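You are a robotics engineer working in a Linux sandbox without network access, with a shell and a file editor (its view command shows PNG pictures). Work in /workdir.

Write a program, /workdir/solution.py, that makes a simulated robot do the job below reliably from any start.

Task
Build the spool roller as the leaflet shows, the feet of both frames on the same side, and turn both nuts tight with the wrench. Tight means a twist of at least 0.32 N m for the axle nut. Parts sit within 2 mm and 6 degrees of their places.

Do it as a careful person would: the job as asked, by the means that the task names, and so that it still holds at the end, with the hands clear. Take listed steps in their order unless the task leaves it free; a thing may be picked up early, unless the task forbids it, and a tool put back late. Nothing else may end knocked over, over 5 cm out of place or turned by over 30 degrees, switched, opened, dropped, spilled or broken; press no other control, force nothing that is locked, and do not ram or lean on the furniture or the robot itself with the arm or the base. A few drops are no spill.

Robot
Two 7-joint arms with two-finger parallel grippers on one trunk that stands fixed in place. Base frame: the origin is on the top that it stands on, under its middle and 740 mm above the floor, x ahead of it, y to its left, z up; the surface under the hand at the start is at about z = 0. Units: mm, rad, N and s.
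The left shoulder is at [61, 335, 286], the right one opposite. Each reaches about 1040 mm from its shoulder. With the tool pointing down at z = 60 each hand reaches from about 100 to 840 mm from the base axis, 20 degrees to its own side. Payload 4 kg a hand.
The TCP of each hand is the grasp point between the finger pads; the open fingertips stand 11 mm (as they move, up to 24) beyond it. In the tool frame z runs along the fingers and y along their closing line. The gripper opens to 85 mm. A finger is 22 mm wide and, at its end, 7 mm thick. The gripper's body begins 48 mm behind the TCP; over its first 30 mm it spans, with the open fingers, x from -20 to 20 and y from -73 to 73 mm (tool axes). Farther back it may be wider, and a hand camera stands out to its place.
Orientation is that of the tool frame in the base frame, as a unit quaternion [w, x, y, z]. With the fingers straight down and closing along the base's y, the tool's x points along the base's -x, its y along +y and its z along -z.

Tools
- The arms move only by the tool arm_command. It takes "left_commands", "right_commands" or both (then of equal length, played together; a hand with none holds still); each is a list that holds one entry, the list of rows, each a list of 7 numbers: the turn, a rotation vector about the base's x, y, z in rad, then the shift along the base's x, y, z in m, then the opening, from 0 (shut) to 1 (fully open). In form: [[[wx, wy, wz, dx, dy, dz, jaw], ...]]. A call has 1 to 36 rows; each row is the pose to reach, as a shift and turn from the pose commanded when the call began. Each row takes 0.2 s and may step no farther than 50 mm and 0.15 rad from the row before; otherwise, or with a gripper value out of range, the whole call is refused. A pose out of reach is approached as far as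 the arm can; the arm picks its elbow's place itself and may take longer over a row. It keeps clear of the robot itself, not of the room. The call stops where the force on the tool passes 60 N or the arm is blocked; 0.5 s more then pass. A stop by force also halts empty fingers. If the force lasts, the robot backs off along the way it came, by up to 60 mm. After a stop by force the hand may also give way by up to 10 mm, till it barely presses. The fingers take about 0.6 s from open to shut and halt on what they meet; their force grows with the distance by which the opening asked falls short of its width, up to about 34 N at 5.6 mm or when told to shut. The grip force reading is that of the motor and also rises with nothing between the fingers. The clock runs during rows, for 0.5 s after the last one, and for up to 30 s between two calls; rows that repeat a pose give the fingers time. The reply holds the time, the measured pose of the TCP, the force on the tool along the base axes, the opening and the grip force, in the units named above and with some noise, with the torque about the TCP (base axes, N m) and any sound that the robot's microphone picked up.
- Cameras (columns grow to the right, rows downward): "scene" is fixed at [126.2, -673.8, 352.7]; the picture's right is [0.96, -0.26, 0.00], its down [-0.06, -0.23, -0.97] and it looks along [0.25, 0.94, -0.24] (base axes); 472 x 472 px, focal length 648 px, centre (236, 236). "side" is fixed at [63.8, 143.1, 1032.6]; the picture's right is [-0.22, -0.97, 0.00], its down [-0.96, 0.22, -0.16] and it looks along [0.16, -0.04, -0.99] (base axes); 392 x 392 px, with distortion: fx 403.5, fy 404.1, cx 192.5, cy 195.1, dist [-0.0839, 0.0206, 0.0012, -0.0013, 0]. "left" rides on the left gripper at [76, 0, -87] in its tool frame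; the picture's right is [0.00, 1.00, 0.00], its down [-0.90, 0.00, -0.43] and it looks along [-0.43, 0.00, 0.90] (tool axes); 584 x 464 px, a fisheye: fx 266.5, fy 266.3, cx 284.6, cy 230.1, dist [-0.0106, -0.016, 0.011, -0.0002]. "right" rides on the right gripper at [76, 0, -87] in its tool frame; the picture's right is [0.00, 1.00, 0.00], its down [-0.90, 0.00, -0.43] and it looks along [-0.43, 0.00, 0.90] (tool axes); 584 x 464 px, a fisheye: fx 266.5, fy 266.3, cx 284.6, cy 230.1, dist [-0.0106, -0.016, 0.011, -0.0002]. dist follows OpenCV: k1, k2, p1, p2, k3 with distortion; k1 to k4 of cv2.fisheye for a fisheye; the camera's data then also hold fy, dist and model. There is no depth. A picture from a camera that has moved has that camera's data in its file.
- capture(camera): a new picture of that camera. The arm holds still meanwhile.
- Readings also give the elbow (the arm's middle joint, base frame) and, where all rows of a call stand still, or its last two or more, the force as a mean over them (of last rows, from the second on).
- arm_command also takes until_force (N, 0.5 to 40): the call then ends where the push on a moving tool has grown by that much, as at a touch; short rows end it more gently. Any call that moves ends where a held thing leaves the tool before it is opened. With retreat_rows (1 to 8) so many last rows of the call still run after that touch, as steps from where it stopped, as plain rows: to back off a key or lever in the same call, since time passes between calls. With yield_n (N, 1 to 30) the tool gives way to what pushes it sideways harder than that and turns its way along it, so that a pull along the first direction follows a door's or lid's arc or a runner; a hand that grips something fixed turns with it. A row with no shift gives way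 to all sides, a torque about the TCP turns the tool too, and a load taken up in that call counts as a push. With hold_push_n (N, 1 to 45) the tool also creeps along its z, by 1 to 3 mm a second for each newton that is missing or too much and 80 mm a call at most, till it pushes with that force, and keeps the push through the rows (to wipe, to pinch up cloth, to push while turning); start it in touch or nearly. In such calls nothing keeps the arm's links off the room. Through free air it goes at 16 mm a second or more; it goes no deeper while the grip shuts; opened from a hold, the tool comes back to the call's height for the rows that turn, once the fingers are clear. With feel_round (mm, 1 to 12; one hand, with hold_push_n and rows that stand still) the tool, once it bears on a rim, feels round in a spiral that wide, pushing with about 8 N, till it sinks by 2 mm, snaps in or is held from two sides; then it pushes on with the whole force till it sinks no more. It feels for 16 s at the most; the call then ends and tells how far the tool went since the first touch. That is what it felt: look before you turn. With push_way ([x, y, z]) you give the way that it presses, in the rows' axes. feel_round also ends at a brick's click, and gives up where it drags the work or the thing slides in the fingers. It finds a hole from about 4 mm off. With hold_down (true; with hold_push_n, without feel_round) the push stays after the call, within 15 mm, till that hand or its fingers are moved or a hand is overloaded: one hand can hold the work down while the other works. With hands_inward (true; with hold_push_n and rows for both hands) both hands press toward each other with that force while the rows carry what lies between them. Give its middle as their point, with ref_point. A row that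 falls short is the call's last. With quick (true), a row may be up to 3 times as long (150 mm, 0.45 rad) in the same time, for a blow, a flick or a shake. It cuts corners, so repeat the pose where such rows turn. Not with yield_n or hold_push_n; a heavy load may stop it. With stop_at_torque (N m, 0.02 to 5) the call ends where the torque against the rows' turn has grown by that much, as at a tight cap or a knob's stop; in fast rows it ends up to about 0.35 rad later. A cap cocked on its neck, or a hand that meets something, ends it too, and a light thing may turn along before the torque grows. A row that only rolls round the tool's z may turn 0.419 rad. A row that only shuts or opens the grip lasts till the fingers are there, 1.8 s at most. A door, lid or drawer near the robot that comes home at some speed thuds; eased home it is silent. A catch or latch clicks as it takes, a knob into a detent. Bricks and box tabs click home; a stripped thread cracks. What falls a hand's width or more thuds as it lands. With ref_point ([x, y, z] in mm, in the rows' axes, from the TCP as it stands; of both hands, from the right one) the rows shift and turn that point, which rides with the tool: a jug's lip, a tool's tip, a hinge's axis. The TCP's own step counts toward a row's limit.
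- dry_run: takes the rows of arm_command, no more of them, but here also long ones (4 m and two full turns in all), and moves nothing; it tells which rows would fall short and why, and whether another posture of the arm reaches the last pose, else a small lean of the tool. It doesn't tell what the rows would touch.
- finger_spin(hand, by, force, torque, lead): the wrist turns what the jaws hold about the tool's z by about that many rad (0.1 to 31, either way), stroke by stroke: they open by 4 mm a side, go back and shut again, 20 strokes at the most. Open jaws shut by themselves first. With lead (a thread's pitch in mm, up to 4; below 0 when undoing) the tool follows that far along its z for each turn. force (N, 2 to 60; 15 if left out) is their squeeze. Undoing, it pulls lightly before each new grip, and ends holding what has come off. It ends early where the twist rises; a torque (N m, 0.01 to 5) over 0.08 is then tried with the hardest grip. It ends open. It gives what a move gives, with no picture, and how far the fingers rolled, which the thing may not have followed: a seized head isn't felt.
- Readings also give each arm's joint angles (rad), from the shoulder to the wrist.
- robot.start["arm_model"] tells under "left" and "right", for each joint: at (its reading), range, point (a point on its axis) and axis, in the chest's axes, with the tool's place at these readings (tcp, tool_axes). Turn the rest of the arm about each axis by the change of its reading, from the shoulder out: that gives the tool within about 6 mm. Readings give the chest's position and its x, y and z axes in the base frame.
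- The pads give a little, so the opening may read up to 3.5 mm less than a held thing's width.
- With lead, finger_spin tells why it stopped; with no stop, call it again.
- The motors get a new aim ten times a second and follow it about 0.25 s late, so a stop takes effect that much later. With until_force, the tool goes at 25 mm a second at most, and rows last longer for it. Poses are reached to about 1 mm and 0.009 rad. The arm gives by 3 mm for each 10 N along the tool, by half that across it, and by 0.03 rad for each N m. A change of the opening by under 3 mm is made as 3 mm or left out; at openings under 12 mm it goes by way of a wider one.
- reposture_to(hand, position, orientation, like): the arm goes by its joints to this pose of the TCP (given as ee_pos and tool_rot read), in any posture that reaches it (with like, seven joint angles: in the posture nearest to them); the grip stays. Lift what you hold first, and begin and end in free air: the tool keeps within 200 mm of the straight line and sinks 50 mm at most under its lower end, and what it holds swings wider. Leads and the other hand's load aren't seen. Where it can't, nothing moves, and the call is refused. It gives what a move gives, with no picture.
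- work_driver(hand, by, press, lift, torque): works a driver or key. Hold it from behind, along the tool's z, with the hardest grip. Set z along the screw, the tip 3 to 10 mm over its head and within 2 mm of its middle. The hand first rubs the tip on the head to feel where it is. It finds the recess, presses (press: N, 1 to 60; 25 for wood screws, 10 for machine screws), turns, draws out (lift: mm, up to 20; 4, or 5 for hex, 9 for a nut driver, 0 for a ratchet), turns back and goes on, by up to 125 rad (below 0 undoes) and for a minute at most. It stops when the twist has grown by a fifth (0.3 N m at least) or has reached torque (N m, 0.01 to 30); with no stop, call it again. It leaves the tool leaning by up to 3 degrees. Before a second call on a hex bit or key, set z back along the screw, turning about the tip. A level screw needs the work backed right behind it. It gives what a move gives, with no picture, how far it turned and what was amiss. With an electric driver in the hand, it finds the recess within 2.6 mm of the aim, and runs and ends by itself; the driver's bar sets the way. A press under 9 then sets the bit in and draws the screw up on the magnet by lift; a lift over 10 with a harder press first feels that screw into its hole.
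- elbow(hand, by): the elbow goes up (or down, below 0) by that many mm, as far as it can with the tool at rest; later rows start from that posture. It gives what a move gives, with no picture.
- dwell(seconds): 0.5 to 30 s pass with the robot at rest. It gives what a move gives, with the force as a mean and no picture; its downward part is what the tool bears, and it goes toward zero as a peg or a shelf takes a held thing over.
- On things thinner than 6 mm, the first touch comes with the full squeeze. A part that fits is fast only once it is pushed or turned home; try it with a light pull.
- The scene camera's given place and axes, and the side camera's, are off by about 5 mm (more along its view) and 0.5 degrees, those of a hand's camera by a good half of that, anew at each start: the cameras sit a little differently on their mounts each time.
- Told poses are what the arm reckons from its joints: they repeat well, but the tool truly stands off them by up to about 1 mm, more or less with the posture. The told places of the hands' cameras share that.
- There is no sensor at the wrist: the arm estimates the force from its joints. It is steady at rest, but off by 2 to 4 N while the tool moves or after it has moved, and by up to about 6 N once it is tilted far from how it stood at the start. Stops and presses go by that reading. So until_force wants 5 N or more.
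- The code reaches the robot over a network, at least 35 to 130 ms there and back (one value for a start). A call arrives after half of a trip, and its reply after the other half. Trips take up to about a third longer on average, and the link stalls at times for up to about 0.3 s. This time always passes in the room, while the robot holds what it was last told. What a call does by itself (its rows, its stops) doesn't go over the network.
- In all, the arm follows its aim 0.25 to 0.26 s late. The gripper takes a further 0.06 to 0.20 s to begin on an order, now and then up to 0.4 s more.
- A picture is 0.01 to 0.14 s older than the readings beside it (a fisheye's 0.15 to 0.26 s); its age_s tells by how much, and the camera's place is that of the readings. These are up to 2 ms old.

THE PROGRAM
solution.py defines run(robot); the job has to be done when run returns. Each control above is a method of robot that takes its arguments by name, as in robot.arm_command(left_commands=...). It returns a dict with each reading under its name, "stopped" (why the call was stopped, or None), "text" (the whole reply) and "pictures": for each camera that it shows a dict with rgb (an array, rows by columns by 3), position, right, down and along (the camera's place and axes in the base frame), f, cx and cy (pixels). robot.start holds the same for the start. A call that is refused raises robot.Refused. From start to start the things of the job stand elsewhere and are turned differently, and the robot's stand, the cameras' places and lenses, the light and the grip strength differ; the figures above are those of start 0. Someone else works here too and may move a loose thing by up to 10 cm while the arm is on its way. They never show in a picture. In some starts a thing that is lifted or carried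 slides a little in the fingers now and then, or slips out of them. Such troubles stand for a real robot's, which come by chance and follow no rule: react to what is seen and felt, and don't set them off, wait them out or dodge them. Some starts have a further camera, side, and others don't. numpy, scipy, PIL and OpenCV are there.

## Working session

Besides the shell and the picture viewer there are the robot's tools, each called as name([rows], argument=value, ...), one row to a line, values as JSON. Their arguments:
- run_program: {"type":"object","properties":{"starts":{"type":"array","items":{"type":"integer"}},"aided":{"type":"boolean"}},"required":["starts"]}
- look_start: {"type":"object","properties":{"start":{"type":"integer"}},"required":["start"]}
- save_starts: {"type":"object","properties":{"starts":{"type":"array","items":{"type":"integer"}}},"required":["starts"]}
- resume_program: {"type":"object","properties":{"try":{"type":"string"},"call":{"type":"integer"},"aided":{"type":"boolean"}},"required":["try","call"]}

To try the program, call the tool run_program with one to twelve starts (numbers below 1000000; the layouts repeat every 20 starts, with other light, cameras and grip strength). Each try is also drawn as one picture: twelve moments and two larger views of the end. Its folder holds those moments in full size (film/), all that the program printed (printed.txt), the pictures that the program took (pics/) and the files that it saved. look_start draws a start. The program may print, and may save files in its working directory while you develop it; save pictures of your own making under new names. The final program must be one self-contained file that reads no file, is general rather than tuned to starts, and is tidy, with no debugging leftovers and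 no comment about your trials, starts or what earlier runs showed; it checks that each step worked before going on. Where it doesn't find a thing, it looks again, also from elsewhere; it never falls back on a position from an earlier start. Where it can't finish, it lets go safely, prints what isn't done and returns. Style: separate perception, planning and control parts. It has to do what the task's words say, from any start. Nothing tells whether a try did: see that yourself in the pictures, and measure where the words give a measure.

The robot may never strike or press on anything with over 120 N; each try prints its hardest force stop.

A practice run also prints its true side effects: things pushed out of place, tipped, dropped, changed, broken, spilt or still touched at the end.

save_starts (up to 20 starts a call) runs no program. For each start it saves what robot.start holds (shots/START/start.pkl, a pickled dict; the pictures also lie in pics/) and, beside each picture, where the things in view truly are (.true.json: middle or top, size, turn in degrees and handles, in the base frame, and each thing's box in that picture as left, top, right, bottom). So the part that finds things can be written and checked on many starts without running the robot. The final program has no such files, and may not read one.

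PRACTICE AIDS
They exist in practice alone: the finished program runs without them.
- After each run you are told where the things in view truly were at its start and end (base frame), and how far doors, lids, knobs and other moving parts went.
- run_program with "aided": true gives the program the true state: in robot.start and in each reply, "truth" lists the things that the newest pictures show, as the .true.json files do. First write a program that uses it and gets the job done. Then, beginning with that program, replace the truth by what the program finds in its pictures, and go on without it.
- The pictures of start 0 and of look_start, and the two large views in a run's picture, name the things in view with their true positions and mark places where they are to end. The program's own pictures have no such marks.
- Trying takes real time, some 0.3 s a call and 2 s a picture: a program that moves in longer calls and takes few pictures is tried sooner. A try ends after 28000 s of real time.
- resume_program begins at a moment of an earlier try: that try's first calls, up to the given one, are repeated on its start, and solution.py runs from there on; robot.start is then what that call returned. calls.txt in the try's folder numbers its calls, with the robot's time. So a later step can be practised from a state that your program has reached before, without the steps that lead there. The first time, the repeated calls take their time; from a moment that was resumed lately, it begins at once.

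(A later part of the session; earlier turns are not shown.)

```bash
cd /workdir; sed -n 301,630p src/e_job.py
```

```text
            raise Trouble(f"the {arm.held.kind.name} did not meet the axle")
        on_tip = on_tip.at(arm.place[2])
        arm.rise(3)
        return on_tip

    def thread_on(self, seat):
        """Puts the held part on its axle and lets it go there."""
        arm, kind = self.arm, seat.kind
        goal = self.hover(seat)
        on_tip = self.sunk(goal, 0)
        start = self.feel_for(self.feel_tip(on_tip), 0.8) if kind in (BEARING, NUT) else self.feel_for(on_tip, 7)
        if kind is BEARING:         # it grips the axle, maybe unfelt: the fingers only start it, and never draw it back
            if start is None:
                arm.go(on_tip.at(arm.place[2]))
            arm.press(arm.aimed if start else on_tip, 20)
        elif start is None:
            raise Trouble(f"the {kind.name} does not go on the axle")
        elif kind is NUT:           # one long stroke starts it on the thread
            arm.nudge(-1.3 * UP)
            arm.spin(arm.roll - UNWOUND)
        else:
            goal = start.at(goal.place[2])
            arm.touch(goal.at(max(goal.place[2] - 4, LOWEST_OVER_AXLE)), 8, 10)
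            if kind is ROLLER and arm.place[2] > goal.place[2] + 3.5:
                arm.rise(3)
                if self.feel_for(goal.shifted(6 * UP), 2.5) is None:
                    raise Trouble("the roller does not go on its bearing")
        arm.release()
        self.clear_axle()

    def clear_axle(self):
        arm = self.arm
        arm.rise(max(TRAVEL_FLOOR - arm.pose.lowest(hand_points(0, round(arm.width))[0]), 0), 25)

    def reach_over(self, arm, goal, opening):
        """Brings the fingertips over an axle, straight above a pose."""
        self.use(arm)
        self.travel(goal.shifted((TRAVEL_FLOOR - goal.lowest(hand_points(0, round(opening))[0])) * UP), opening)

    def run_down(self, seat, height):
        """Spins a nut down from so high till it is snug."""
        part = seat.carried_by(self.scene.frame)
        for _ in range(5):
            arm, goal = self.planner.spinning(part.place + (height - 1.2) * UP)
            self.reach_over(arm, goal, opening_for(NUT.width))
            arm.touch(goal, 10, 0)
            snug = arm.spin_down(2 * np.pi * max(height, 0) / THREAD_PITCH + 4)
            self.leave_push()
            height = self.feel_top(seat)
            if height is None:
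                raise Trouble("the nut is not on its thread")
            if snug and height < FELT_SEATED + 0.5:
                return
        raise Trouble("the nut does not go down to the frame")

    def push(self, goal, force, height):
        """Pushes a part from so high down to a hard stop at this pose; tells how far above that it stayed."""
        height = self.arm.press(goal, force, height)
        if height > 1 and force == PUSH_FORCE:      # a tight fit: go on from a load that is already there
            self.arm.nudge(-6 * UP)
            height = self.arm.press(goal, force, height)
        return height

    def push_home(self, seat, height):
        """Pushes a part down with the fingertips astride the axle; tells how far above its seat it was felt to stay."""
        part = seat.carried_by(self.scene.frame)
        opening, top = PUSH_OPENINGS[seat.kind], part.place + part.kind.height / 2 * UP
        force = PUSH_FORCE if seat.kind is BEARING else 15
        short = max(LOWEST_OVER_AXLE - finger_reach(opening) - top[2], 0)       # by which an upright hand falls short
        if not short or height > short + 25:
            arm, goal = self.planner.pushing(top + short * UP, opening, 0)
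            tip = goal.shifted((AXLE_TIP - top[2] - short) * UP)
            proud = top[2] + height - AXLE_TIP
            self.reach_over(arm, goal, 0 if proud > -3 else opening)
            if proud > -3:      # shut fingers bring it level with the tip
                self.push(tip, force, proud)
                arm.go(tip.shifted(4 * UP))
                arm.grip(opening)
                height -= proud
            arm.go(tip.shifted(2.5 * UP))
            height = short + (arm.press(goal, force, height - short, False) if short else self.push(goal, force, height))
            self.leave_push()
        if short and height <= short + 25:
            arm, goal = self.planner.pushing(top, opening, PUSH_TILT)
            self.reach_over(arm, goal, opening + 12)
            arm.go(goal.shifted((height + 14) * UP))
            arm.grip(opening)
            height = self.push(goal, force, height)
            self.leave_push()
        return height

    def leave_push(self):
        """The fingers open first: under load they may have folded in on the axle."""
        self.arm.grip(min(self.arm.width + 12, FULLY_OPEN))
        self.clear_axle()

    def centre_roller(self, seat):
        """Pinches the top of a roller from two sides, which sets it straight round its axle."""
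        top = at_height(seat.carried_by(self.scene.frame).place, 86)
        for yaw in self.scene.frame.yaw + np.array([45, 135]) * DEG:
            arm, goal = self.planner.pinching(top, ROLLER.width, yaw)
            self.reach_over(arm, goal, ROLLER.width + 16)
            arm.touch(goal, 10, 0)
            arm.grip(0)
            arm.release()
            self.clear_axle()

    def send_home(self, seat, height):
        """Gets a part that is on the axle, so high over its seat, down onto it."""
        if seat.kind is NUT:
            self.run_down(seat, height)
        elif seat.kind in (BEARING, ROLLER) or height > SEATED:
            height = self.push_home(seat, height)
            if FELT_SEATED < height < 9 and seat.kind in (BEARING, ROLLER) and seat.place[2] > 40:
                self.centre_roller(seat)
                height = self.push_home(seat, height)
            if not -2.5 < height < FELT_SEATED:
                raise Trouble(f"the {seat.kind.name} is not down on its seat")

    def mount(self, seat):
        """Gets one part onto its seat, whatever comes between."""
        height = None
        for _ in range(TRIES):
            if height is None:
                if not self.attempt(self.fetch, seat.kind, seat):
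                    continue
                started = self.attempt(self.thread_on, seat)
                height = self.inspect(seat)
                if height is None and started and seat.kind is BEARING:     # it may sit askew on the tip
                    self.attempt(self.push_home, seat, AXLE_TIP + BEARING.height - seat.carried_by(self.scene.frame).place[2])
                    height = self.inspect(seat)
            if height is not None:
                if self.attempt(self.send_home, seat, height):
                    self.scene.mounted.append(seat)
                    return
                height = self.inspect(seat)
        raise Trouble(f"a {seat.kind.name} could not be mounted")

    def attempt(self, step, *arguments):
        """Tells whether a step worked; if not, the hand is free again."""
        try:
            step(*arguments)
            return True
        except Trouble as trouble:
            self.recover(trouble)
            return False

    def recover(self, trouble):
        print(f"Trying again: {trouble}.")
        for _ in range(3):
            try:
                self.free_hand()
                if isinstance(trouble, NoRoom) and trouble.place is not None:
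                    self.make_room(trouble.place)
                return
            except Trouble as further:
                print(f"Trying again: {further}.")
        raise trouble

    def free_hand(self):
        if self.arm.held:
            self.lay_down()
        else:
            self.arm.release()
            self.clear_axle()

    # ---------------------------------------------------------------- tightening

    @staticmethod
    def jaw_seat(nut):
        """The spanner with its jaw on a nut."""
        return replace(nut, kind=SPANNER, place=nut.place + JAW_LIFT * UP)

    def jaw_pose(self, nut, back, aside=0.0):
        """The pose that has the jaw so far short of a nut, and open along the nut's x."""
        held, tilt = self.arm.held, self.grasp.pose.tilt
        yaw = nut.yaw - held.carried_by(Pose(nut.place, 0, tilt)).yaw
        return Pose.putting(held.place, nut.to_world([-back, aside, JAW_LIFT]), yaw, tilt)

    def look_at_jaw(self):
        """A view, the spanner as it shows there, and whether it does."""
        arm = self.arm
        view = arm.look()
        seen = spanner_in_hand(self.grasp.held, view)
        arm.held = seen or arm.held
        return view, arm.held.carried_by(view.hand[0]), seen is not None

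    def line_up(self, seat):
        """Holds the jaw over the way onto a nut, square to its flats; gives the side frame and, in its axes, the nut."""
        scene = self.scene
        for _ in range(8):
            on = self.planner.seating(self.grasp, self.jaw_seat(seat).carried_by(scene.frame))
            approach = self.grasp.held.carried_by(on).yaw
            self.travel(self.sunk(on.shifted(-JAW_CLEAR * way(approach)), AXLE_TIP - TRAVEL_FLOOR - SAG[SPANNER]))
            view, jaw, shown = self.look_at_jaw()
            if not shown or np.linalg.norm(self.arm.held.place - self.grasp.held.place) > 4.5:
                self.planner.shunned += [on] * (not shown)
                raise Trouble("the spanner has moved in the fingers")
            if not scene.refit_frame(view, [jaw]):
                self.find_frame_again()
                continue
            nut, top = nut_on_frame(seat.carried_by(scene.frame), view, [jaw]), scene.follow_top(view, [jaw])
            if nut is None or top.score < 0.45:
                self.planner.shunned.append(on)
                continue
            askew = wrap(nut.yaw - approach, FLAT)
            seat.axes = turn_z(nut.yaw - scene.frame.yaw)
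            if abs(askew) < 5 * DEG:
                return top, replace(nut, axes=turn_z(approach + askew)).within(top)
        raise Trouble("the nut's flats could not be made out")

    def follow_nut(self, top, nut, back):
        """The side frame as it is seen now, and whether the nut on it is so far out in front of the jaw."""
        view, jaw, shown = self.look_at_jaw()
        top = self.scene.follow_top(view, [jaw], top)
        miss = jaw.to_local(nut.carried_by(top).place) - [back, 0, -JAW_LIFT]
        return top, top.score > 0.4 and np.all(abs(miss) < [2.2, 2.2 if shown else 4.5, 3.2])

    def slide_on(self, top, nut, aside):
        """Slides the jaw onto a nut, watching that the work is not pushed away instead; tells whether it went on."""
        arm = self.arm
        arm.go(self.jaw_pose(nut.carried_by(top), JAW_CLEAR), 6)
        top, _ = self.follow_nut(top, nut, JAW_CLEAR)
        stations = {back: self.jaw_pose(nut.carried_by(top), back, aside) for back in (17, 11, 6, JAW_ON)}
        arm.go(stations.pop(17))
        for back, pose in stations.items():
            arm.follow(line(arm.aimed, pose, 1.4), until_force=10)
            if not self.follow_nut(top, nut, back)[1]:
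                self.planner.shunned.append(pose)
                return False
        return True

    def stroke(self, top, nut):
        """Pulls the spanner till the nut is tight or the stroke ends, and eases off; tells whether it is tight."""
        arm, start, pivot, step = self.arm, self.arm.aimed, nut.carried_by(top).place, 0.025
        room, _ = self.planner.pull(self.grasp, start, pivot, self.planner.relief(axle=pivot))
        unloaded = arm.twist_at(start) / 2 + PRY * arm.width        # the twist that is felt at rest is half chance
        seen, tight = top, False
        for count, angle in enumerate(np.arange(step, max(room, 0.3 * STROKE), step)):
            load = arm.twist_at(start.turned(-angle, pivot)) + PRY * arm.width - unloaded
            if load > TIGHT or count % 4 == 3:
                seen, on_nut = self.follow_nut(seen, nut, JAW_ON)
                dragged = wrap(top.yaw - seen.yaw) > 4 * DEG        # the board takes no more twist than this
                tight = on_nut and load > TIGHT * (0.7 if dragged else 1)
                if load > TIGHT or dragged or not on_nut:
                    break
        arm.move([start.turned(0.05 + 0.07 * load - angle, pivot)])     # into the middle of the jaw's play
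        return tight

    def draw_off(self, top, nut):
        """Draws the jaw off the nut. While a twist is left it clings and the work comes along: then it is eased anew."""
        arm, eased, pivot = self.arm, self.arm.aimed, nut.carried_by(top).place
        out = -way(arm.held.carried_by(eased).yaw)
        top, _ = self.follow_nut(top, nut, JAW_ON)
        farthest = max(pivot @ out, nut.carried_by(top).place @ out) + 2
        for further in np.array([0, 2, -2, 4, -4, 1]) * DEG:
            start = eased.turned(further, pivot)
            arm.move(line(arm.aimed, start, 2))
            for by in (3.5, 7.5, 12.5, JAW_CLEAR):
                arm.move(line(arm.aimed, start.shifted(by * out), 2))
                top, _ = self.follow_nut(top, nut, JAW_ON + by)
                if nut.carried_by(top).place @ out > farthest:
                    break
            else:
                return
        arm.move(line(arm.aimed, eased.shifted(JAW_CLEAR * out), 2))

    def tighten(self, seat):
        """Turns a nut with the spanner's jaw, stroke by stroke, till it is tight."""
        for aside in (0, 0.5, -0.5) * 4:
            top, nut = self.line_up(seat)
            tight = self.slide_on(top, nut, aside) and self.stroke(top, nut)
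            self.tight += [seat] * bool(tight)
            self.draw_off(top, nut)
            if tight:
                return
        raise Trouble("the nut did not get tight")

    def tighten_both(self):
        """Tightens the nuts that are not tight yet, and sees to it that the spanner is put away."""
        nuts = [part for part in self.scene.mounted if part.kind is NUT and part not in self.tight]
        if nuts:
            self.fetch(SPANNER, self.jaw_seat(nuts[0]))
        elif not self.scene.parts(SPANNER):
            self.take(SPANNER, self.arm.place)
        for nut in nuts:
            self.tighten(nut)
        if self.arm.held:
            self.lay_down()

    # ---------------------------------------------------------------- all of it

    def build(self):
        if not any(self.attempt(self.survey, arm) for arm in self.arms * 2):
            raise Trouble("the kit could not be surveyed")
        for kind, z, places in STEPS:
            for x in places:
                self.mount(self.scene.seat(kind, z, x))
        if not any(self.attempt(self.tighten_both) for _ in range(TRIES)):
            raise Trouble("the work with the spanner could not be finished")

    def withdraw(self):
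        """Lets go of what the hand still holds and takes the arms out of the way."""
        for _ in range(3):
            try:
                if self.arm.held:
                    self.lay_down()
                for arm in self.arms:
                    if not arm.resting:
                        self.rest(arm)
                return
            except (Trouble, self.arm.robot.Refused) as trouble:
                print(f"While withdrawing: {trouble}.")


def run(robot):
    job = Job(robot)
    try:
        job.build()
        print("The spool roller is built and both nuts are tight.")
    except (Trouble, robot.Refused) as trouble:
        print(f"Not done: {trouble}.")
    job.withdraw()
```

```bash
cd /workdir; diff src_v7/b_perception.py src/b_perception.py; diff src_v7/a_geometry.py src/a_geometry.py; diff src_v7/c_planning.py src/c_planning.py; cat dev/t76.py; cat dev/y7.py; cat dev/z_dev.py
```

```text
17a18
>     "rough": lambda r, g, b: roughness(60 * np.log(r + g + b + 30)),
21c22
< LEAST_LEVEL = {"yellow": 0.0, "dim yellow": -20.0, "red": 30.0}     # what a feature has to reach just inside an edge
---
> LEAST_LEVEL = {"yellow": 0.0, "dim yellow": -20.0, "red": 30.0, "rough": 18.0}     # what a feature has to reach just inside an edge
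31a33,42
> def disc_kernel(radius):
>     return cv2.getStructuringElement(cv2.MORPH_ELLIPSE, (2 * radius + 1,) * 2)
> 
> 
> def roughness(shade):
>     """High all over a small thing that breaks an even shade, be it lighter or darker."""
>     slope = np.clip(np.hypot(*np.gradient(shade)) - 2.5, 0, 3.5)
>     return 8 * cv2.GaussianBlur(cv2.erode(cv2.dilate(slope, disc_kernel(4)), disc_kernel(5)), (0, 0), 0.7)
> 
> 
121a133,144
> def appearance(body):
>     """The colour feature that sets a body off where and as it rests, and the prisms that show it."""
>     kind, z = body.kind, body.place[2]
>     if kind is SPACER and not body.upright:             # its ends are in shade
>         return "dim yellow", kind.seen
>     if kind.colour == "steel" and z < BOARD_TOP:        # the table is as grey
>         return "rough", kind.solid
>     if kind is NUT:
>         return "not blue" if z > LEDGES[-1] else kind.colour, kind.seen if body.upright else TOP_FLAT
>     return kind.colour, kind.seen
> 
> 
127c150
<     seen = TOP_FLAT if body.kind is NUT and not body.upright else body.kind.seen
---
>     colour, seen = appearance(body)
148d170
<     colour = "dim yellow" if body.kind is SPACER and not body.upright else body.kind.colour     # its ends are in shade
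199,200c221,223
<     strength = np.concatenate([e.strength for _, e in edges])
<     return replace(group(x)[0], score=np.mean(strength * np.exp(-0.5 * misses_at(x) ** 2)),
---
>     strength, misses = np.concatenate([e.strength for _, e in edges]), misses_at(x)
>     glare = np.clip(np.median(misses), -1, 0) * (body.kind is NUT)      # a bright nut looks larger
>     return replace(group(x)[0], score=np.mean(strength * np.exp(-0.5 * (misses - glare) ** 2)),
224,225c247,248
< def patches(view, colour, board):
<     """The pixels of each patch in which a colour stands out from its surroundings."""
---
> def standing_out(view, colour):
>     """Which pixels stand out from their surroundings by a colour."""
227,240c250,278
<     if colour in ("yellow", "red", "steel"):
<         around = cv2.medianBlur(np.clip(feature + 128, 0, 255).astype(np.uint8), 61) - 128.0
<         if colour == "yellow":      # against the table, the board's wood is yellowish too
<             around = np.maximum(around, ndimage.maximum_filter(around, 61) - 10)
<         mask = feature - around > (np.maximum(-0.35 * around, 10) if colour == "steel" else 24)
<     else:
<         mask = feature / (view.rgb.max(axis=2) + 30.0) > {"orange": 0.42, "blue": 0.13, "teal": 0.08}[colour]
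<     if colour == "steel":
<         rows, columns = np.nonzero(mask)
<         mask[rows, columns] = beyond_board(board, view.on_level(np.c_[columns, rows], BOARD_TOP)) < -2
<     bridge = np.ones((9, 9) if colour == "teal" else (3, 3))       # an axle may cross its frame
<     labels = cv2.connectedComponents(cv2.morphologyEx(mask.astype(np.uint8), cv2.MORPH_CLOSE, bridge))[1]
<     groups = ndimage.value_indices(labels, ignore_value=0).values()
<     return [np.c_[columns, rows].astype(float) for rows, columns in groups if len(rows) >= 10]
---
>     if colour not in ("yellow", "red", "steel"):
>         return feature / (view.rgb.max(axis=2) + 30.0) > {"orange": 0.42, "blue": 0.13, "teal": 0.08}[colour]
>     around = cv2.medianBlur(np.clip(feature + 128, 0, 255).astype(np.uint8), 61) - 128.0
>     if colour == "yellow":      # against the table, the board's wood is yellowish too
>         around = np.maximum(around, ndimage.maximum_filter(around, 61) - 10)
>     return feature - around > (np.maximum(-0.35 * around, 10) if colour == "steel" else 24)
> 
> 
> def closed(mask, size):
>     return cv2.morphologyEx(mask.astype(np.uint8), cv2.MORPH_CLOSE, np.ones((size, size))) > 0
> 
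> 
> def grey_things(view, board):
>     """Masks of what is grey against the board, breaks the even shade of the table, or lies on the side frame."""
>     rows, columns = np.indices(view.rgb.shape[:2])
>     outside = [beyond_board(board, view.on_level(np.dstack([columns, rows]), z)) for z in (BOARD_TOP, 0)]
>     blue = standing_out(view, "blue")
>     frames = ndimage.binary_dilation(ndimage.binary_opening(blue | standing_out(view, "teal"), iterations=2), iterations=2)
>     return [standing_out(view, "steel") & ~frames & (outside[0] < -2), (view.feature("rough") > 18) & (np.minimum(*outside) > 7),
>             ndimage.binary_opening(closed(blue, 31) & ~blue & (outside[0] < 60), np.ones((3, 3)))]
> 
> 
> def patches(view, colour, board):
>     """The pixels of each patch that shows a colour."""
>     for mask in grey_things(view, board) if colour == "steel" else [standing_out(view, colour)]:
>         mask = closed(mask, 9 if colour == "teal" else 3)       # an axle may cross its frame
>         for rows, columns in ndimage.value_indices(ndimage.label(mask, np.ones((3, 3)))[0], ignore_value=0).values():
>             if len(rows) >= 10:
>                 yield np.c_[columns, rows].astype(float)
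247,248c285,286
< def bears(floor, place, board, others):
<     """Whether there is something to rest on at this height and place."""
---
> def bears(floor, place, board, others, spread=3):
>     """Whether there is something to rest on at this height, under a place or so far round it."""
250,251c288,290
<         return any(abs(tops_around(others, place, 3) - floor) < 1.6)
<     return board is None or (beyond_board(board, place) < 5 if floor else -5 < beyond_board(board, place) < 220)
---
>         broad = [body for body in others if body.kind in (BOARD, AXLE_FRAME, SIDE_FRAME, ROLLER)]
>         return any(abs(tops_around(broad, place, spread) - floor) < 1.6)
>     return board is None or (beyond_board(board, place) < spread + 2 if floor else -5 < beyond_board(board, place) < 220)
256c295
<     size = np.ptp(kind.corners, axis=0)
---
>     length = np.ptp(kind.corners[:, 0])
258,259c297,298
<     floors = (BOARD_TOP, 0.0, *(LEDGES if size.max() < 30 else ())) if board else (BOARD_TOP,)
<     for floor, fallen in itertools.product(floors, (False, True) if kind in (SPACER, ROLLER, NUT) else (False,)):
---
>     floors = (BOARD_TOP, 0.0, *(() if kind is ROLLER else LEDGES)) if board else (BOARD_TOP,)
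>     for floor, fallen in itertools.product(floors, (False, True) if length < 100 else (False,)):
261c300
<         points = view.on_level(pixels, z + (kind.width / 2 if fallen and kind is NUT else face))
---
>         points = view.on_level(pixels, z + (kind.width / 2 * (kind is NUT) if fallen else face))
263c302
<         if not bears(floor, middle, board, others) or (fallen and kind is NUT and floor in LEDGES):
---
>         if not bears(floor, middle, board, others, 3 if length < 100 else 18) or (fallen and kind is NUT and floor in LEDGES):
267c306
<         if not (0.7 if size[0] > 100 else 0.25) < np.ptp(along) / np.hypot(size[0], kind.height) < 1.6:
---
>         if not (0.7 if length > 100 else 0.25) < np.ptp(along) / np.hypot(length, kind.height) < 1.6:
269,270c308,309
<         if fallen:
<             yield from lying_guesses(kind, middle, yaw)
---
>         if fallen:      # of a bearing on edge, the face toward the eye shows
>             yield from lying_guesses(kind, middle, heading(view.eye - middle) - 67 * DEG if kind is BEARING else yaw)
272c311
<             for inset, end, side in itertools.product((-8, 1, 10, 19), (1, -1), (1, -1)):      # turned over, it is mirrored
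---
>             for end, side in itertools.product((1, -1), (1, -1)):       # turned over, it is mirrored
274c313,314
<                 yield Body(kind, middle + axes @ [max(end * along) - inset, JAW_PLACE[1], 0], axes @ turn_z(JAW_ANGLE))
---
>                 for jaw in np.r_[max(end * along) - [-8, 1, 10, 19], min(end * along) + JAW_PLACE[0] + [10, 20]]:
>                     yield Body(kind, middle + axes @ [jaw, JAW_PLACE[1], 0], axes @ turn_z(JAW_ANGLE))
340c380
<     local = other.to_local(body.place)
---
>     local = other.to_local(on_spanner(body, 80) if body.kind is SPANNER else body.place)
97c97,98
<         along = (self.offsets - self.normals @ eye) / np.where(abs(slope) < 1e-9, 1e-9, slope)
---
>         slope = np.where(abs(slope) < 1e-12, 1e-12, slope)
>         along = (self.offsets - self.normals @ eye) / slope
223a225
>     stray: bool = False     # it has fallen, and may lean on something
186d185
<             kernel = cv2.getStructuringElement(cv2.MORPH_ELLIPSE, (2 * margin + 1,) * 2)
188c187
<             self.widened[margin, high] = cv2.dilate(heights.astype(np.float32), kernel)
---
>             self.widened[margin, high] = cv2.dilate(heights.astype(np.float32), disc_kernel(margin))
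from t74 import *
import time
K={'bear':BEARING,'nut':NUT,'side':SIDE_FRAME,'span':SPANNER,'roll':ROLLER}
def mid(b): return b.to_world([*on_handle([76.5, 0]), 0] if b.kind is SPANNER else [0, -9 if b.kind is SIDE_FRAME else 0, 0])
kinds=sys.argv[1].split(','); least=float(sys.argv[2]); only=len(sys.argv)<4
for st in range(188,200):
    R,D=drops(st)
    for d in D:
        if d['kind'] not in kinds or (only and not d['bad']) or not d['true']: continue
        p=np.array(d['true']['centre']); out=[]; t0=time.time()
        for k in [k for k in d['ks'] if k in d['seen']][:5]:
            v=R.view(k); sc=R.scene(k); kind=K[d['kind']]
            sc.loose=[b for b in sc.loose if not(b.kind is kind and (kind in(SPANNER,SIDE_FRAME) or all(apart(b.place,sc.holder(kind,h).place)>3 for h in kind.holders)))]
            f=[b for b in search(kind,[v],sc.board,sc.bodies(),least) if sc.leaflet is None or sc.leaflet.heights(b.place)<25]
            out.append('%d:'%k+','.join(('' if apart(mid(b),p)<12 else 'X')+'%.2f'%b.score+('/%.0f,%+.0f'%(apart(mid(b),p),mid(b)[2]-p[2]) if apart(mid(b),p)<12 else '')+('' if b.upright else 'e') for b in f[:3]))
        print(st,d['kind'],np.round(sc.board.to_local(p)+[0,0,7]).astype(int),'t%d'%d['true']['tilt'],'  '.join(out),'%.1fs'%((time.time()-t0)/max(len(out),1)),flush=True)
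# ---- drop test
WALL = 62 * 60; MAX_RECOV = 30
RNG = np.random.default_rng(START + 7)
class Opener:
    def __init__(s, r, jaw): s.r, s.jaw = r, jaw
    def arm_command(s, **k):
        for rows, in k.values():
            for row in rows[-2:]: row[6] = s.jaw
        return s.r.arm_command(**k)
def _drop(job, seat):
    arm = job.arm
    goal = job.planner.seating(job.grasp, seat.carried_by(job.scene.frame))
    route = job.planner.route(arm, job.sunk(goal, AXLE_TIP - TRAVEL_FLOOR), arm.width)
    route = route[:max(int(RNG.integers(3, len(route) + 1)), 4)]
    if len(route) > 6: arm.move(route[:-5]); route = route[-5:]
    real, jaw = arm.robot, min(arm.width + 14, 85)
    arm.robot, arm.held = Opener(real, jaw / 85), None
    try: arm.follow(route)
    finally: arm.robot, arm.opening = real, jaw
    log('DROPPED', seat.kind.name, arm.place)
    job.free_hand()
def _where(kind, before):
    T = [t for t in DEV['truth'] if t['name'] == TN[kind.name] and all(apart(t['centre'], b.place) > 6 for b in before)]
    return T and '%s t%.0f' % (np.round(T[0]['centre']).astype(int).tolist(), T[0]['tilt'])
def _refetch(job, kind, seat, before):
    sc = job.scene; near = job.arm.place
    for stations in (STATIONS, FAR_STATIONS):
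        job.look_for(kind, sc.due(kind), stations, near)
    new = [p for p in sc.parts(kind) if all(apart(p.place, b.place) > 4 for b in before)]
    if not new: return None
    brief('@%s' % _where(kind, before)); near = new[0].place
    for _ in range(4):
        job.take(kind, near, seat)
        if job.grasp.direct: return True
        job.lay_down(); near = job.arm.place
    raise Trouble('not stood up')
def _build(job):
    job.survey(job.arms[0]); sc = job.scene
    plan = [(BEARING, 33.5, 50, 4), (NUT, 119.25, -50, 3)]
    big = [(SIDE_FRAME, 112, 0, 2), (SPANNER, 120.75, 50, 2)]
    plan = (plan + big if START % 2 else big + plan) + [(ROLLER, 65, 50, 1)]
    for kind, z, x, n in plan:
        if DEV['t'] > 700: break
        seat = sc.seat(kind, z, x)
        if not any(job.attempt(job.fetch, kind, seat) for _ in range(2)): continue
        for _ in range(n):
            if DEV['t'] > 720: break
            before = [replace(p) for p in sc.parts(kind)]
            brief('\n DROP-' + kind.name[:4])
            if not job.attempt(_drop, job, seat): break
            got = False
            for _ in range(3):
                try: got = _refetch(job, kind, seat, before); break
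                except Trouble as e: job.recover(e)
            brief('OK' if got else 'LOST' if got is None else 'FAILED')
            if not got: break
        if job.arm.held: job.attempt(job.lay_down)
Job.build = _build
_run2 = run
def run(robot):
    _run2(robot); raise SystemError('test harness, not the job')
# ---- development hooks
import os, sys, pickle, time, traceback
np.set_printoptions(precision=2, suppress=True, linewidth=250)
START = int(os.getcwd().split('start')[-1].split('_')[0]) if 'start' in os.getcwd() else 0
DEV = dict(t=0, job=None, truth=[], looks=[], line=[], recov=0, calls=0)
LOG = open('log.txt', 'w', buffering=1)
def log(*a): print('%6.1f' % DEV['t'], *a, file=LOG)
def brief(s): DEV['line'].append(s); log('##', s)
def chain():
    f, out = sys._getframe(2), []
    while f and len(out) < 4:
        n = f.f_code.co_name
        if n not in ('follow', 'move', 'play', 'w', '<listcomp>') and not n.startswith('_'): out.append(n)
        f = f.f_back
    return '<'.join(out)
class Abort(Exception): pass
T0 = time.time(); WALL = 150 * 60
_read, _play = Arm.read, Arm.play
def _pl(self, rows, **o):
    DEV['aim'] = self.aim + rows[-1][1]; _play(self, rows, **o)
Arm.play = _pl
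def _r(self, reply):
    DEV['t'] = reply.get('t', 0); DEV['calls'] += 1; _read(self, reply); p = self.pose; DEV['reply'] = reply
    extra = [l for l in reply.get('text', '').split('\n') if l and not l.startswith(('t:', 'left_', 'right_', 'chest', 'stopped', 'truth', 'head pan')) and 'joints allow' not in l]
    log(self.side[0], chain(), self.place, 'y%.1f t%.1f r%.0f' % (p.yaw / DEG, p.tilt / DEG, self.roll / DEG), 'd', np.round(self.place - DEV.get('aim', self.place), 1), 'F', self.force, 'T', self.torque, 'w', self.width, 'q %.1f %.1f %.1f' % tuple(self.joints[:3]), (self.stopped or '')[:90], extra or '', 'W%.0f' % (time.time() - T0))
    if time.time() - T0 > WALL: raise Abort()
Arm.read = _r
def snap(b): return b and (b.kind.name, b.place.copy(), b.axes.copy(), b.score)
def _look(self):
    self.read(self.robot.dwell(seconds=0.5)); r = self.robot.capture(camera=self.side); pic = r['pictures'][self.side]
    tr = r.get('truth') or []; DEV['truth'] = tr['things'] if isinstance(tr, dict) else tr; sc = DEV['job'].scene
    DEV['looks'].append(dict(side=self.side, t=DEV['t'], why=chain(), tcp=self.place, w=self.width, pic={k: v for k, v in pic.items() if k != 'rgb'}, mount=dict(self.mount.__dict__),
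        frame=snap(sc.frame), board=snap(sc.board), loose=[snap(b) for b in sc.loose], mounted=[snap(b) for b in sc.mounted], held=snap(self.held), truth=DEV['truth'], leaflet=sc.leaflet and sc.leaflet.__dict__))
    pickle.dump(DEV['looks'], open('looks.pkl', 'wb')); log('look', len(DEV['looks']) - 1)
    return View(pic, self.place, self.width, self.mount)
Arm.look = _look
TN = {'spacer': 'axle spacer', 'roller': 'flanged roller', 'bearing': 'skate bearing', 'nut': 'axle nut', 'side frame': 'side frame', 'spanner': 'spanner', 'axle frame': 'axle frame'}
def vs(b):
    c = b.to_world([*on_handle([76.5, 0]), 0] if b.kind is SPANNER else [0, -9 if b.kind in (SIDE_FRAME, AXLE_FRAME) else 0, 52 * (b.kind is AXLE_FRAME)])
    T = [t for t in DEV['truth'] if t['name'] == TN[b.kind.name]]
    t = min(T, key=lambda t: np.linalg.norm(c - t['centre']), default=None)
    return f'{b.kind.name} {b.place} {"up" if b.upright else "lying"} s{b.score:.2f}' + (f' truth-est {t["centre"] - c} tilt {t["tilt"]}' if t else '')
def wrapm(cls, name, after):
    f = getattr(cls, name)
    def w(self, *a, **k):
        r = f(self, *a, **k); after(self, r, *a); return r
    setattr(cls, name, w)
wrapm(Scene, 'look_again', lambda s, r, p, v: log('look_again', r and vs(r), r and 'moved %.1f' % apart(r.place, p.place)) or ((r is None or apart(r.place, p.place) > 6) and brief('MOVED(%s)' % (r and round(apart(r.place, p.place))))))
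wrapm(Scene, 'refit_frame', lambda s, r, *a: log('refit', r, vs(s.frame), 'yaw %.2f' % (s.frame.yaw / DEG)) or (r or brief('NOFRAME')))
wrapm(Scene, 'in_hand', lambda s, r, h, v: log('in_hand', h.place, '->', r.place, 'yaw%.1f' % (r.yaw / DEG), vs(r.carried_by(v.hand[0]))) or (np.linalg.norm(r.place - h.place) > 1.5 and brief('HAND%.1f' % np.linalg.norm(r.place - h.place))))
wrapm(Scene, 'height_over', lambda s, r, seat, v: log('height', vs(replace(seat.carried_by(s.frame)))) or brief('h-' if r is None else 'h%.1f' % r))
wrapm(Job, 'survey', lambda s, r, a: [log('part', vs(b)) for b in s.scene.loose] and log(s.scene.leaflet) or brief('found%d%s' % (len(s.scene.loose), '' if s.scene.leaflet else ' NOLEAFLET')))
wrapm(Job, 'calibrate', lambda s, r, v: log('mount', s.arm.mount.place, turn_vector(s.arm.mount.told_axes.T @ s.arm.mount.axes) / DEG))
wrapm(Job, 'feel_for', lambda s, r, g, below: brief('PROBE-') if r is None else apart(r.place, g.place) > 0.1 and brief('PROBE%.1f' % apart(r.place, g.place)))
wrapm(Job, 'push_home', lambda s, r, *a: brief('f%.1f' % r))
wrapm(Job, 'feel_tip', lambda s, r, g: log('feel_tip %.2f' % (r.place[2] - g.place[2])))
wrapm(Job, 'feel_top', lambda s, r, *a: brief('n-' if r is None else 'n%.1f' % r))
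wrapm(Arm, 'spin_down', lambda s, r, a: log('spin', a, DEV['reply']['text'][:400].split('\n')[0], '|', s.stopped) or brief('spin%.0f%s' % (a, 'S' if r else '')))
def facts(tag):
    log('FACTS', tag, ' '.join('%s%s y%.0f t%.0f' % (t['name'].split()[-1 if 'nut' in t['name'] else 0], np.array(t['centre']), t['yaw'], t['tilt']) for t in DEV['truth'] if t['name'] in ('axle nut', 'spanner', 'axle frame', 'side frame')))
wrapm(Job, 'stroke', lambda s, r, *a: brief('%s%.2f' % ('TIGHT' if r else 'flat', DEV.pop('peak', 0))))
def _tw(s, r, pose):
    DEV['peak'] = max(DEV.get('peak', 0), r); log('TWIST %.2f = T %.2f lag %.3f' % (r, s.torque[2], wrap(s.pose.yaw - s.aimed.yaw)), 'yaw %.1f' % (s.pose.yaw / DEG))
wrapm(Arm, 'twist_at', _tw)
def _lu(s, r, seat):
    top, nut = r; n = nut.carried_by(top); log('LINE_UP top', top.place, '%.1f s%.2f' % (top.yaw / DEG, top.score), 'nut', n.place, '%.1f' % (n.yaw / DEG), 'held', s.arm.held.place); facts('line_up')
wrapm(Job, 'line_up', _lu)
def _fn(s, r, top0, nut, back):
    top = r[0]; jaw = s.arm.held.carried_by(s.arm.pose)
    log('FOLLOW back', back, r[1], 'top', top.place, '%.1f s%.2f' % (top.yaw / DEG, top.score), 'miss', jaw.to_local(nut.carried_by(top).place) - [back, 0, -JAW_LIFT], 'jaw', jaw.place, '%.1f' % (jaw.yaw / DEG)); facts('follow')
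wrapm(Job, 'follow_nut', _fn)
wrapm(Job, 'slide_on', lambda s, r, *a: r or brief('OFF'))
_nof = nut_on_frame
def nut_on_frame(nut, view, others):
    r = _nof(nut, view, others); log('nut_on_frame', r and (r.place, round(r.yaw / DEG, 1))); r or brief('NONUT'); return r
_sih = spanner_in_hand
def spanner_in_hand(h, v):
    r = _sih(h, v); log('spanner_in_hand', h.place, '->', r and (r.place - h.place, round(r.score, 2))); r or brief('NOJAW'); return r
_do = Job.draw_off
def _d(s, *a):
    n = len(DEV['looks']); _do(s, *a); n = len(DEV['looks']) - n; log('DRAWN', n); n > 5 and brief('CLING%d' % n)
Job.draw_off = _d
wrapm(Arm, 'square_shoulder', lambda s, r: brief('SQUARE%.1f' % s.swivel))
wrapm(Job, 'rest', lambda s, r, a: log('rested', a.side, a.joints, 'swivel %.2f' % a.swivel))
wrapm(Job, 'centre_roller', lambda s, r, *a: brief('CENTRE'))
wrapm(Arm, 'press', lambda s, r, *a: log('press ended %.2f' % r))
_pick = Job.pick
def _p(self, part, g):
    brief(f'|{g.arm.side[0]}{part.kind.name[:4]}{"" if g.direct else "*"}' + (f'/{g.pose.tilt / DEG:.0f}' if g.pose.tilt else '')); log('grasp', g.pose, g.held.place, g.cost); _pick(self, part, g)
Job.pick = _p
_recover = Job.recover
def _rec(self, trouble):
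    brief(f'[{trouble}]'); DEV['recov'] += 1
    if DEV['recov'] > MAX_RECOV: raise Abort()
    _recover(self, trouble)
Job.recover = _rec
_init = Job.__init__
def _i(self, robot): DEV['job'] = self; _init(self, robot)
Job.__init__ = _i
MAX_RECOV = 9
_run, _print = run, print
def print(*a, **k): _print(*a, **k) if k else log('PRINT', *a) or (a[0].startswith('Trying') or brief(a[0][:70]))
def run(robot):
    t0 = time.time()
    try: _run(robot)
    except Abort: brief('ABORT')
    except Exception: brief(traceback.format_exc()[-700:])
    _print(' '.join(DEV['line']), 't=%.0f wall=%.0f' % (DEV['t'], time.time() - t0))
```

```bash
cd /workdir; cat dev/t74.py; cat dev/t65.py; cat dev/t72.py; cat dev/ed.py; nproc
```

```text
from rl import *
import re
# best view of the dropped thing after each drop that did not go smoothly
TN={'spac':'axle spacer','roll':'flanged roller','bear':'skate bearing','nut':'axle nut','side':'side frame','span':'spanner'}
def drops(st,run='021'):
    R=Run(f'{run}_start{st}'); txt=open(R.d+'/log.txt').read().split('\n'); out=[]; cur=None
    for l in txt:
        m=re.match(r'\s*([\d.]+) DROPPED (\w+)',l)
        if m: cur=dict(t0=float(m[1]),kind=m[2][:4],ev=[]); continue
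        m=re.match(r'\s*([\d.]+) ## (.*)',l)
        if m and cur:
            cur['ev'].append(m[2])
            if m[2] in('OK','LOST','FAILED'): cur['t1']=float(m[1]); out.append(cur); cur=None
    for d in out:
        d['ks']=[k for k,l in enumerate(R.L) if d['t0']<l['t']<=d['t1']]
        before=[b[1] for b in R.L[d['ks'][0]]['loose'] if b[0].startswith(d['kind'])]
        T=[(k,t) for k in d['ks'] for t in R.L[k]['truth'] if t['name']==TN[d['kind']] and (d['kind'] in('side','span') or all(apart(t['centre'],b)>6 for b in before))]
        d['true']=T[0][1] if T else None; d['seen']=[k for k,t in T]
        d['bad']=d['ev'][-1]!='OK' or any(e.startswith(('[','MOVED(None')) for e in d['ev'])
    return R,out
if __name__=='__main__':
  for kinds,fn in ((('bear','nut'),'/tmp/a.png'),(('side','span'),'/tmp/b.png')):
    ims=[]
    for st in range(188,200):
        R,D=drops(st)
        for d in D:
            if not d['bad'] or d['kind'] not in kinds: continue
            t=d['true']; sc=R.scene(d['ks'][0])
            print(len(ims),st,d['kind'],d['t0'],d['ks'],t and (np.round(sc.board.to_local(np.array(t['centre']))+[0,0,7]),t['tilt'],t['yaw']),d['ev'][-1])
            if not t: continue
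            p=np.array(t['centre']); ks=[k for k in d['seen'] if R.view(k).shows(p[None])[0]] or d['seen']; k=min(ks,key=lambda k:np.linalg.norm(R.view(k).eye-p))
            im=draw(S,R.view(k),[],4 if 'nut' in kinds else 2,crop=(p,130 if 'nut' in kinds else 170)).copy(); cv2.putText(im,f'{len(ims)}: {st} {d["kind"]} {k}',(3,16),0,.55,(0,0,255),2); ims.append(im)
    tile(ims,7 if 'nut' in kinds else 5,fn)
from rl import *
def show(name,ks,tag=''):
    R=Run(name)
    for k in ks(R):
        v=R.view(k); sc=R.scene(k)
        if sc.frame is None: continue
        nuts=[b.place.round(0) for b in sc.loose if b.kind is NUT]
        sc.loose=[b for b in sc.loose if b.kind is not NUT or b.place[2]>22]
        f=sc.search(NUT,[v],sc.bodies())
        if f or tag: print(name[-3:],k,R.L[k]['why'][:18],nuts if tag else '',[(b.place.round(1),'up' if b.upright else 'edge%.0f'%(heading(b.axes[:,2])/DEG%180),round(float(b.score),2)) for b in f],flush=True)
if sys.argv[1]=='a':
    for n,t0,t1 in (('017_start188',756,775),('017_start195',589,640),('017_start198',715,742),('017_start199',820,935)):
        show(n,lambda R:[k for k,l in enumerate(R.L) if t0<l['t']<t1],'x')
    for n in ('017_start191','017_start195'):
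        show(n,lambda R:[k for k,l in enumerate(R.L) if any(b[0]=='nut' and b[1][2]<22 for b in l['loose']) and 'take' in l['why']],'x')
else:
    for st in range(176,200):
        show('01%d_start%d'%(6+(st>187),st),lambda R:[k for k,l in enumerate(R.L) if ('look_from' in l['why'] or 'take' in l['why']) and k>6 and l['t']<560 and (k%3==0 or 'look_from' in l['why'])])
from rl import *
import time
def show(name,ks):
    R=Run(name); R.fs=R.fs[-len(R.L):]
    for k in ks:
        v=R.view(k); sc=R.scene(k); t0=time.time()
        nuts=[b.place.round(1) for b in sc.loose if b.kind is NUT]
        sc.loose=[b for b in sc.loose if b.kind is not NUT]
        f=sc.search(NUT,[v],sc.bodies())
        print(name[:3],k,nuts,[(b.place.round(1),'up%.0f'%(b.yaw/DEG%60) if b.upright else 'edge%.0f'%(heading(b.axes[:,2])/DEG%180),round(float(b.score),2)) for b in f],'%.1fs'%(time.time()-t0),flush=True)
show('020_start199',range(14)); show('018_start199',range(9))
def sub(path, old, new):
    path='/workdir/src/'+{'a':'a_geometry.py','b':'b_perception.py','c':'c_planning.py','d':'d_control.py','e':'e_job.py'}[path] if len(path)==1 else path
    s=open(path).read(); assert s.count(old)==1,(path,old,s.count(old)); open(path,'w').write(s.replace(old,new))
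def between(path, a, b, new):
    path='/workdir/src/'+{'a':'a_geometry.py','b':'b_perception.py','c':'c_planning.py','d':'d_control.py','e':'e_job.py'}[path] if len(path)==1 else path
    s=open(path).read(); assert s.count(a)==1,(a,s.count(a)); i=s.index(a); j=s.index(b,i+1) if b else len(s); open(path,'w').write(s[:i]+new+s[j:])
2
```

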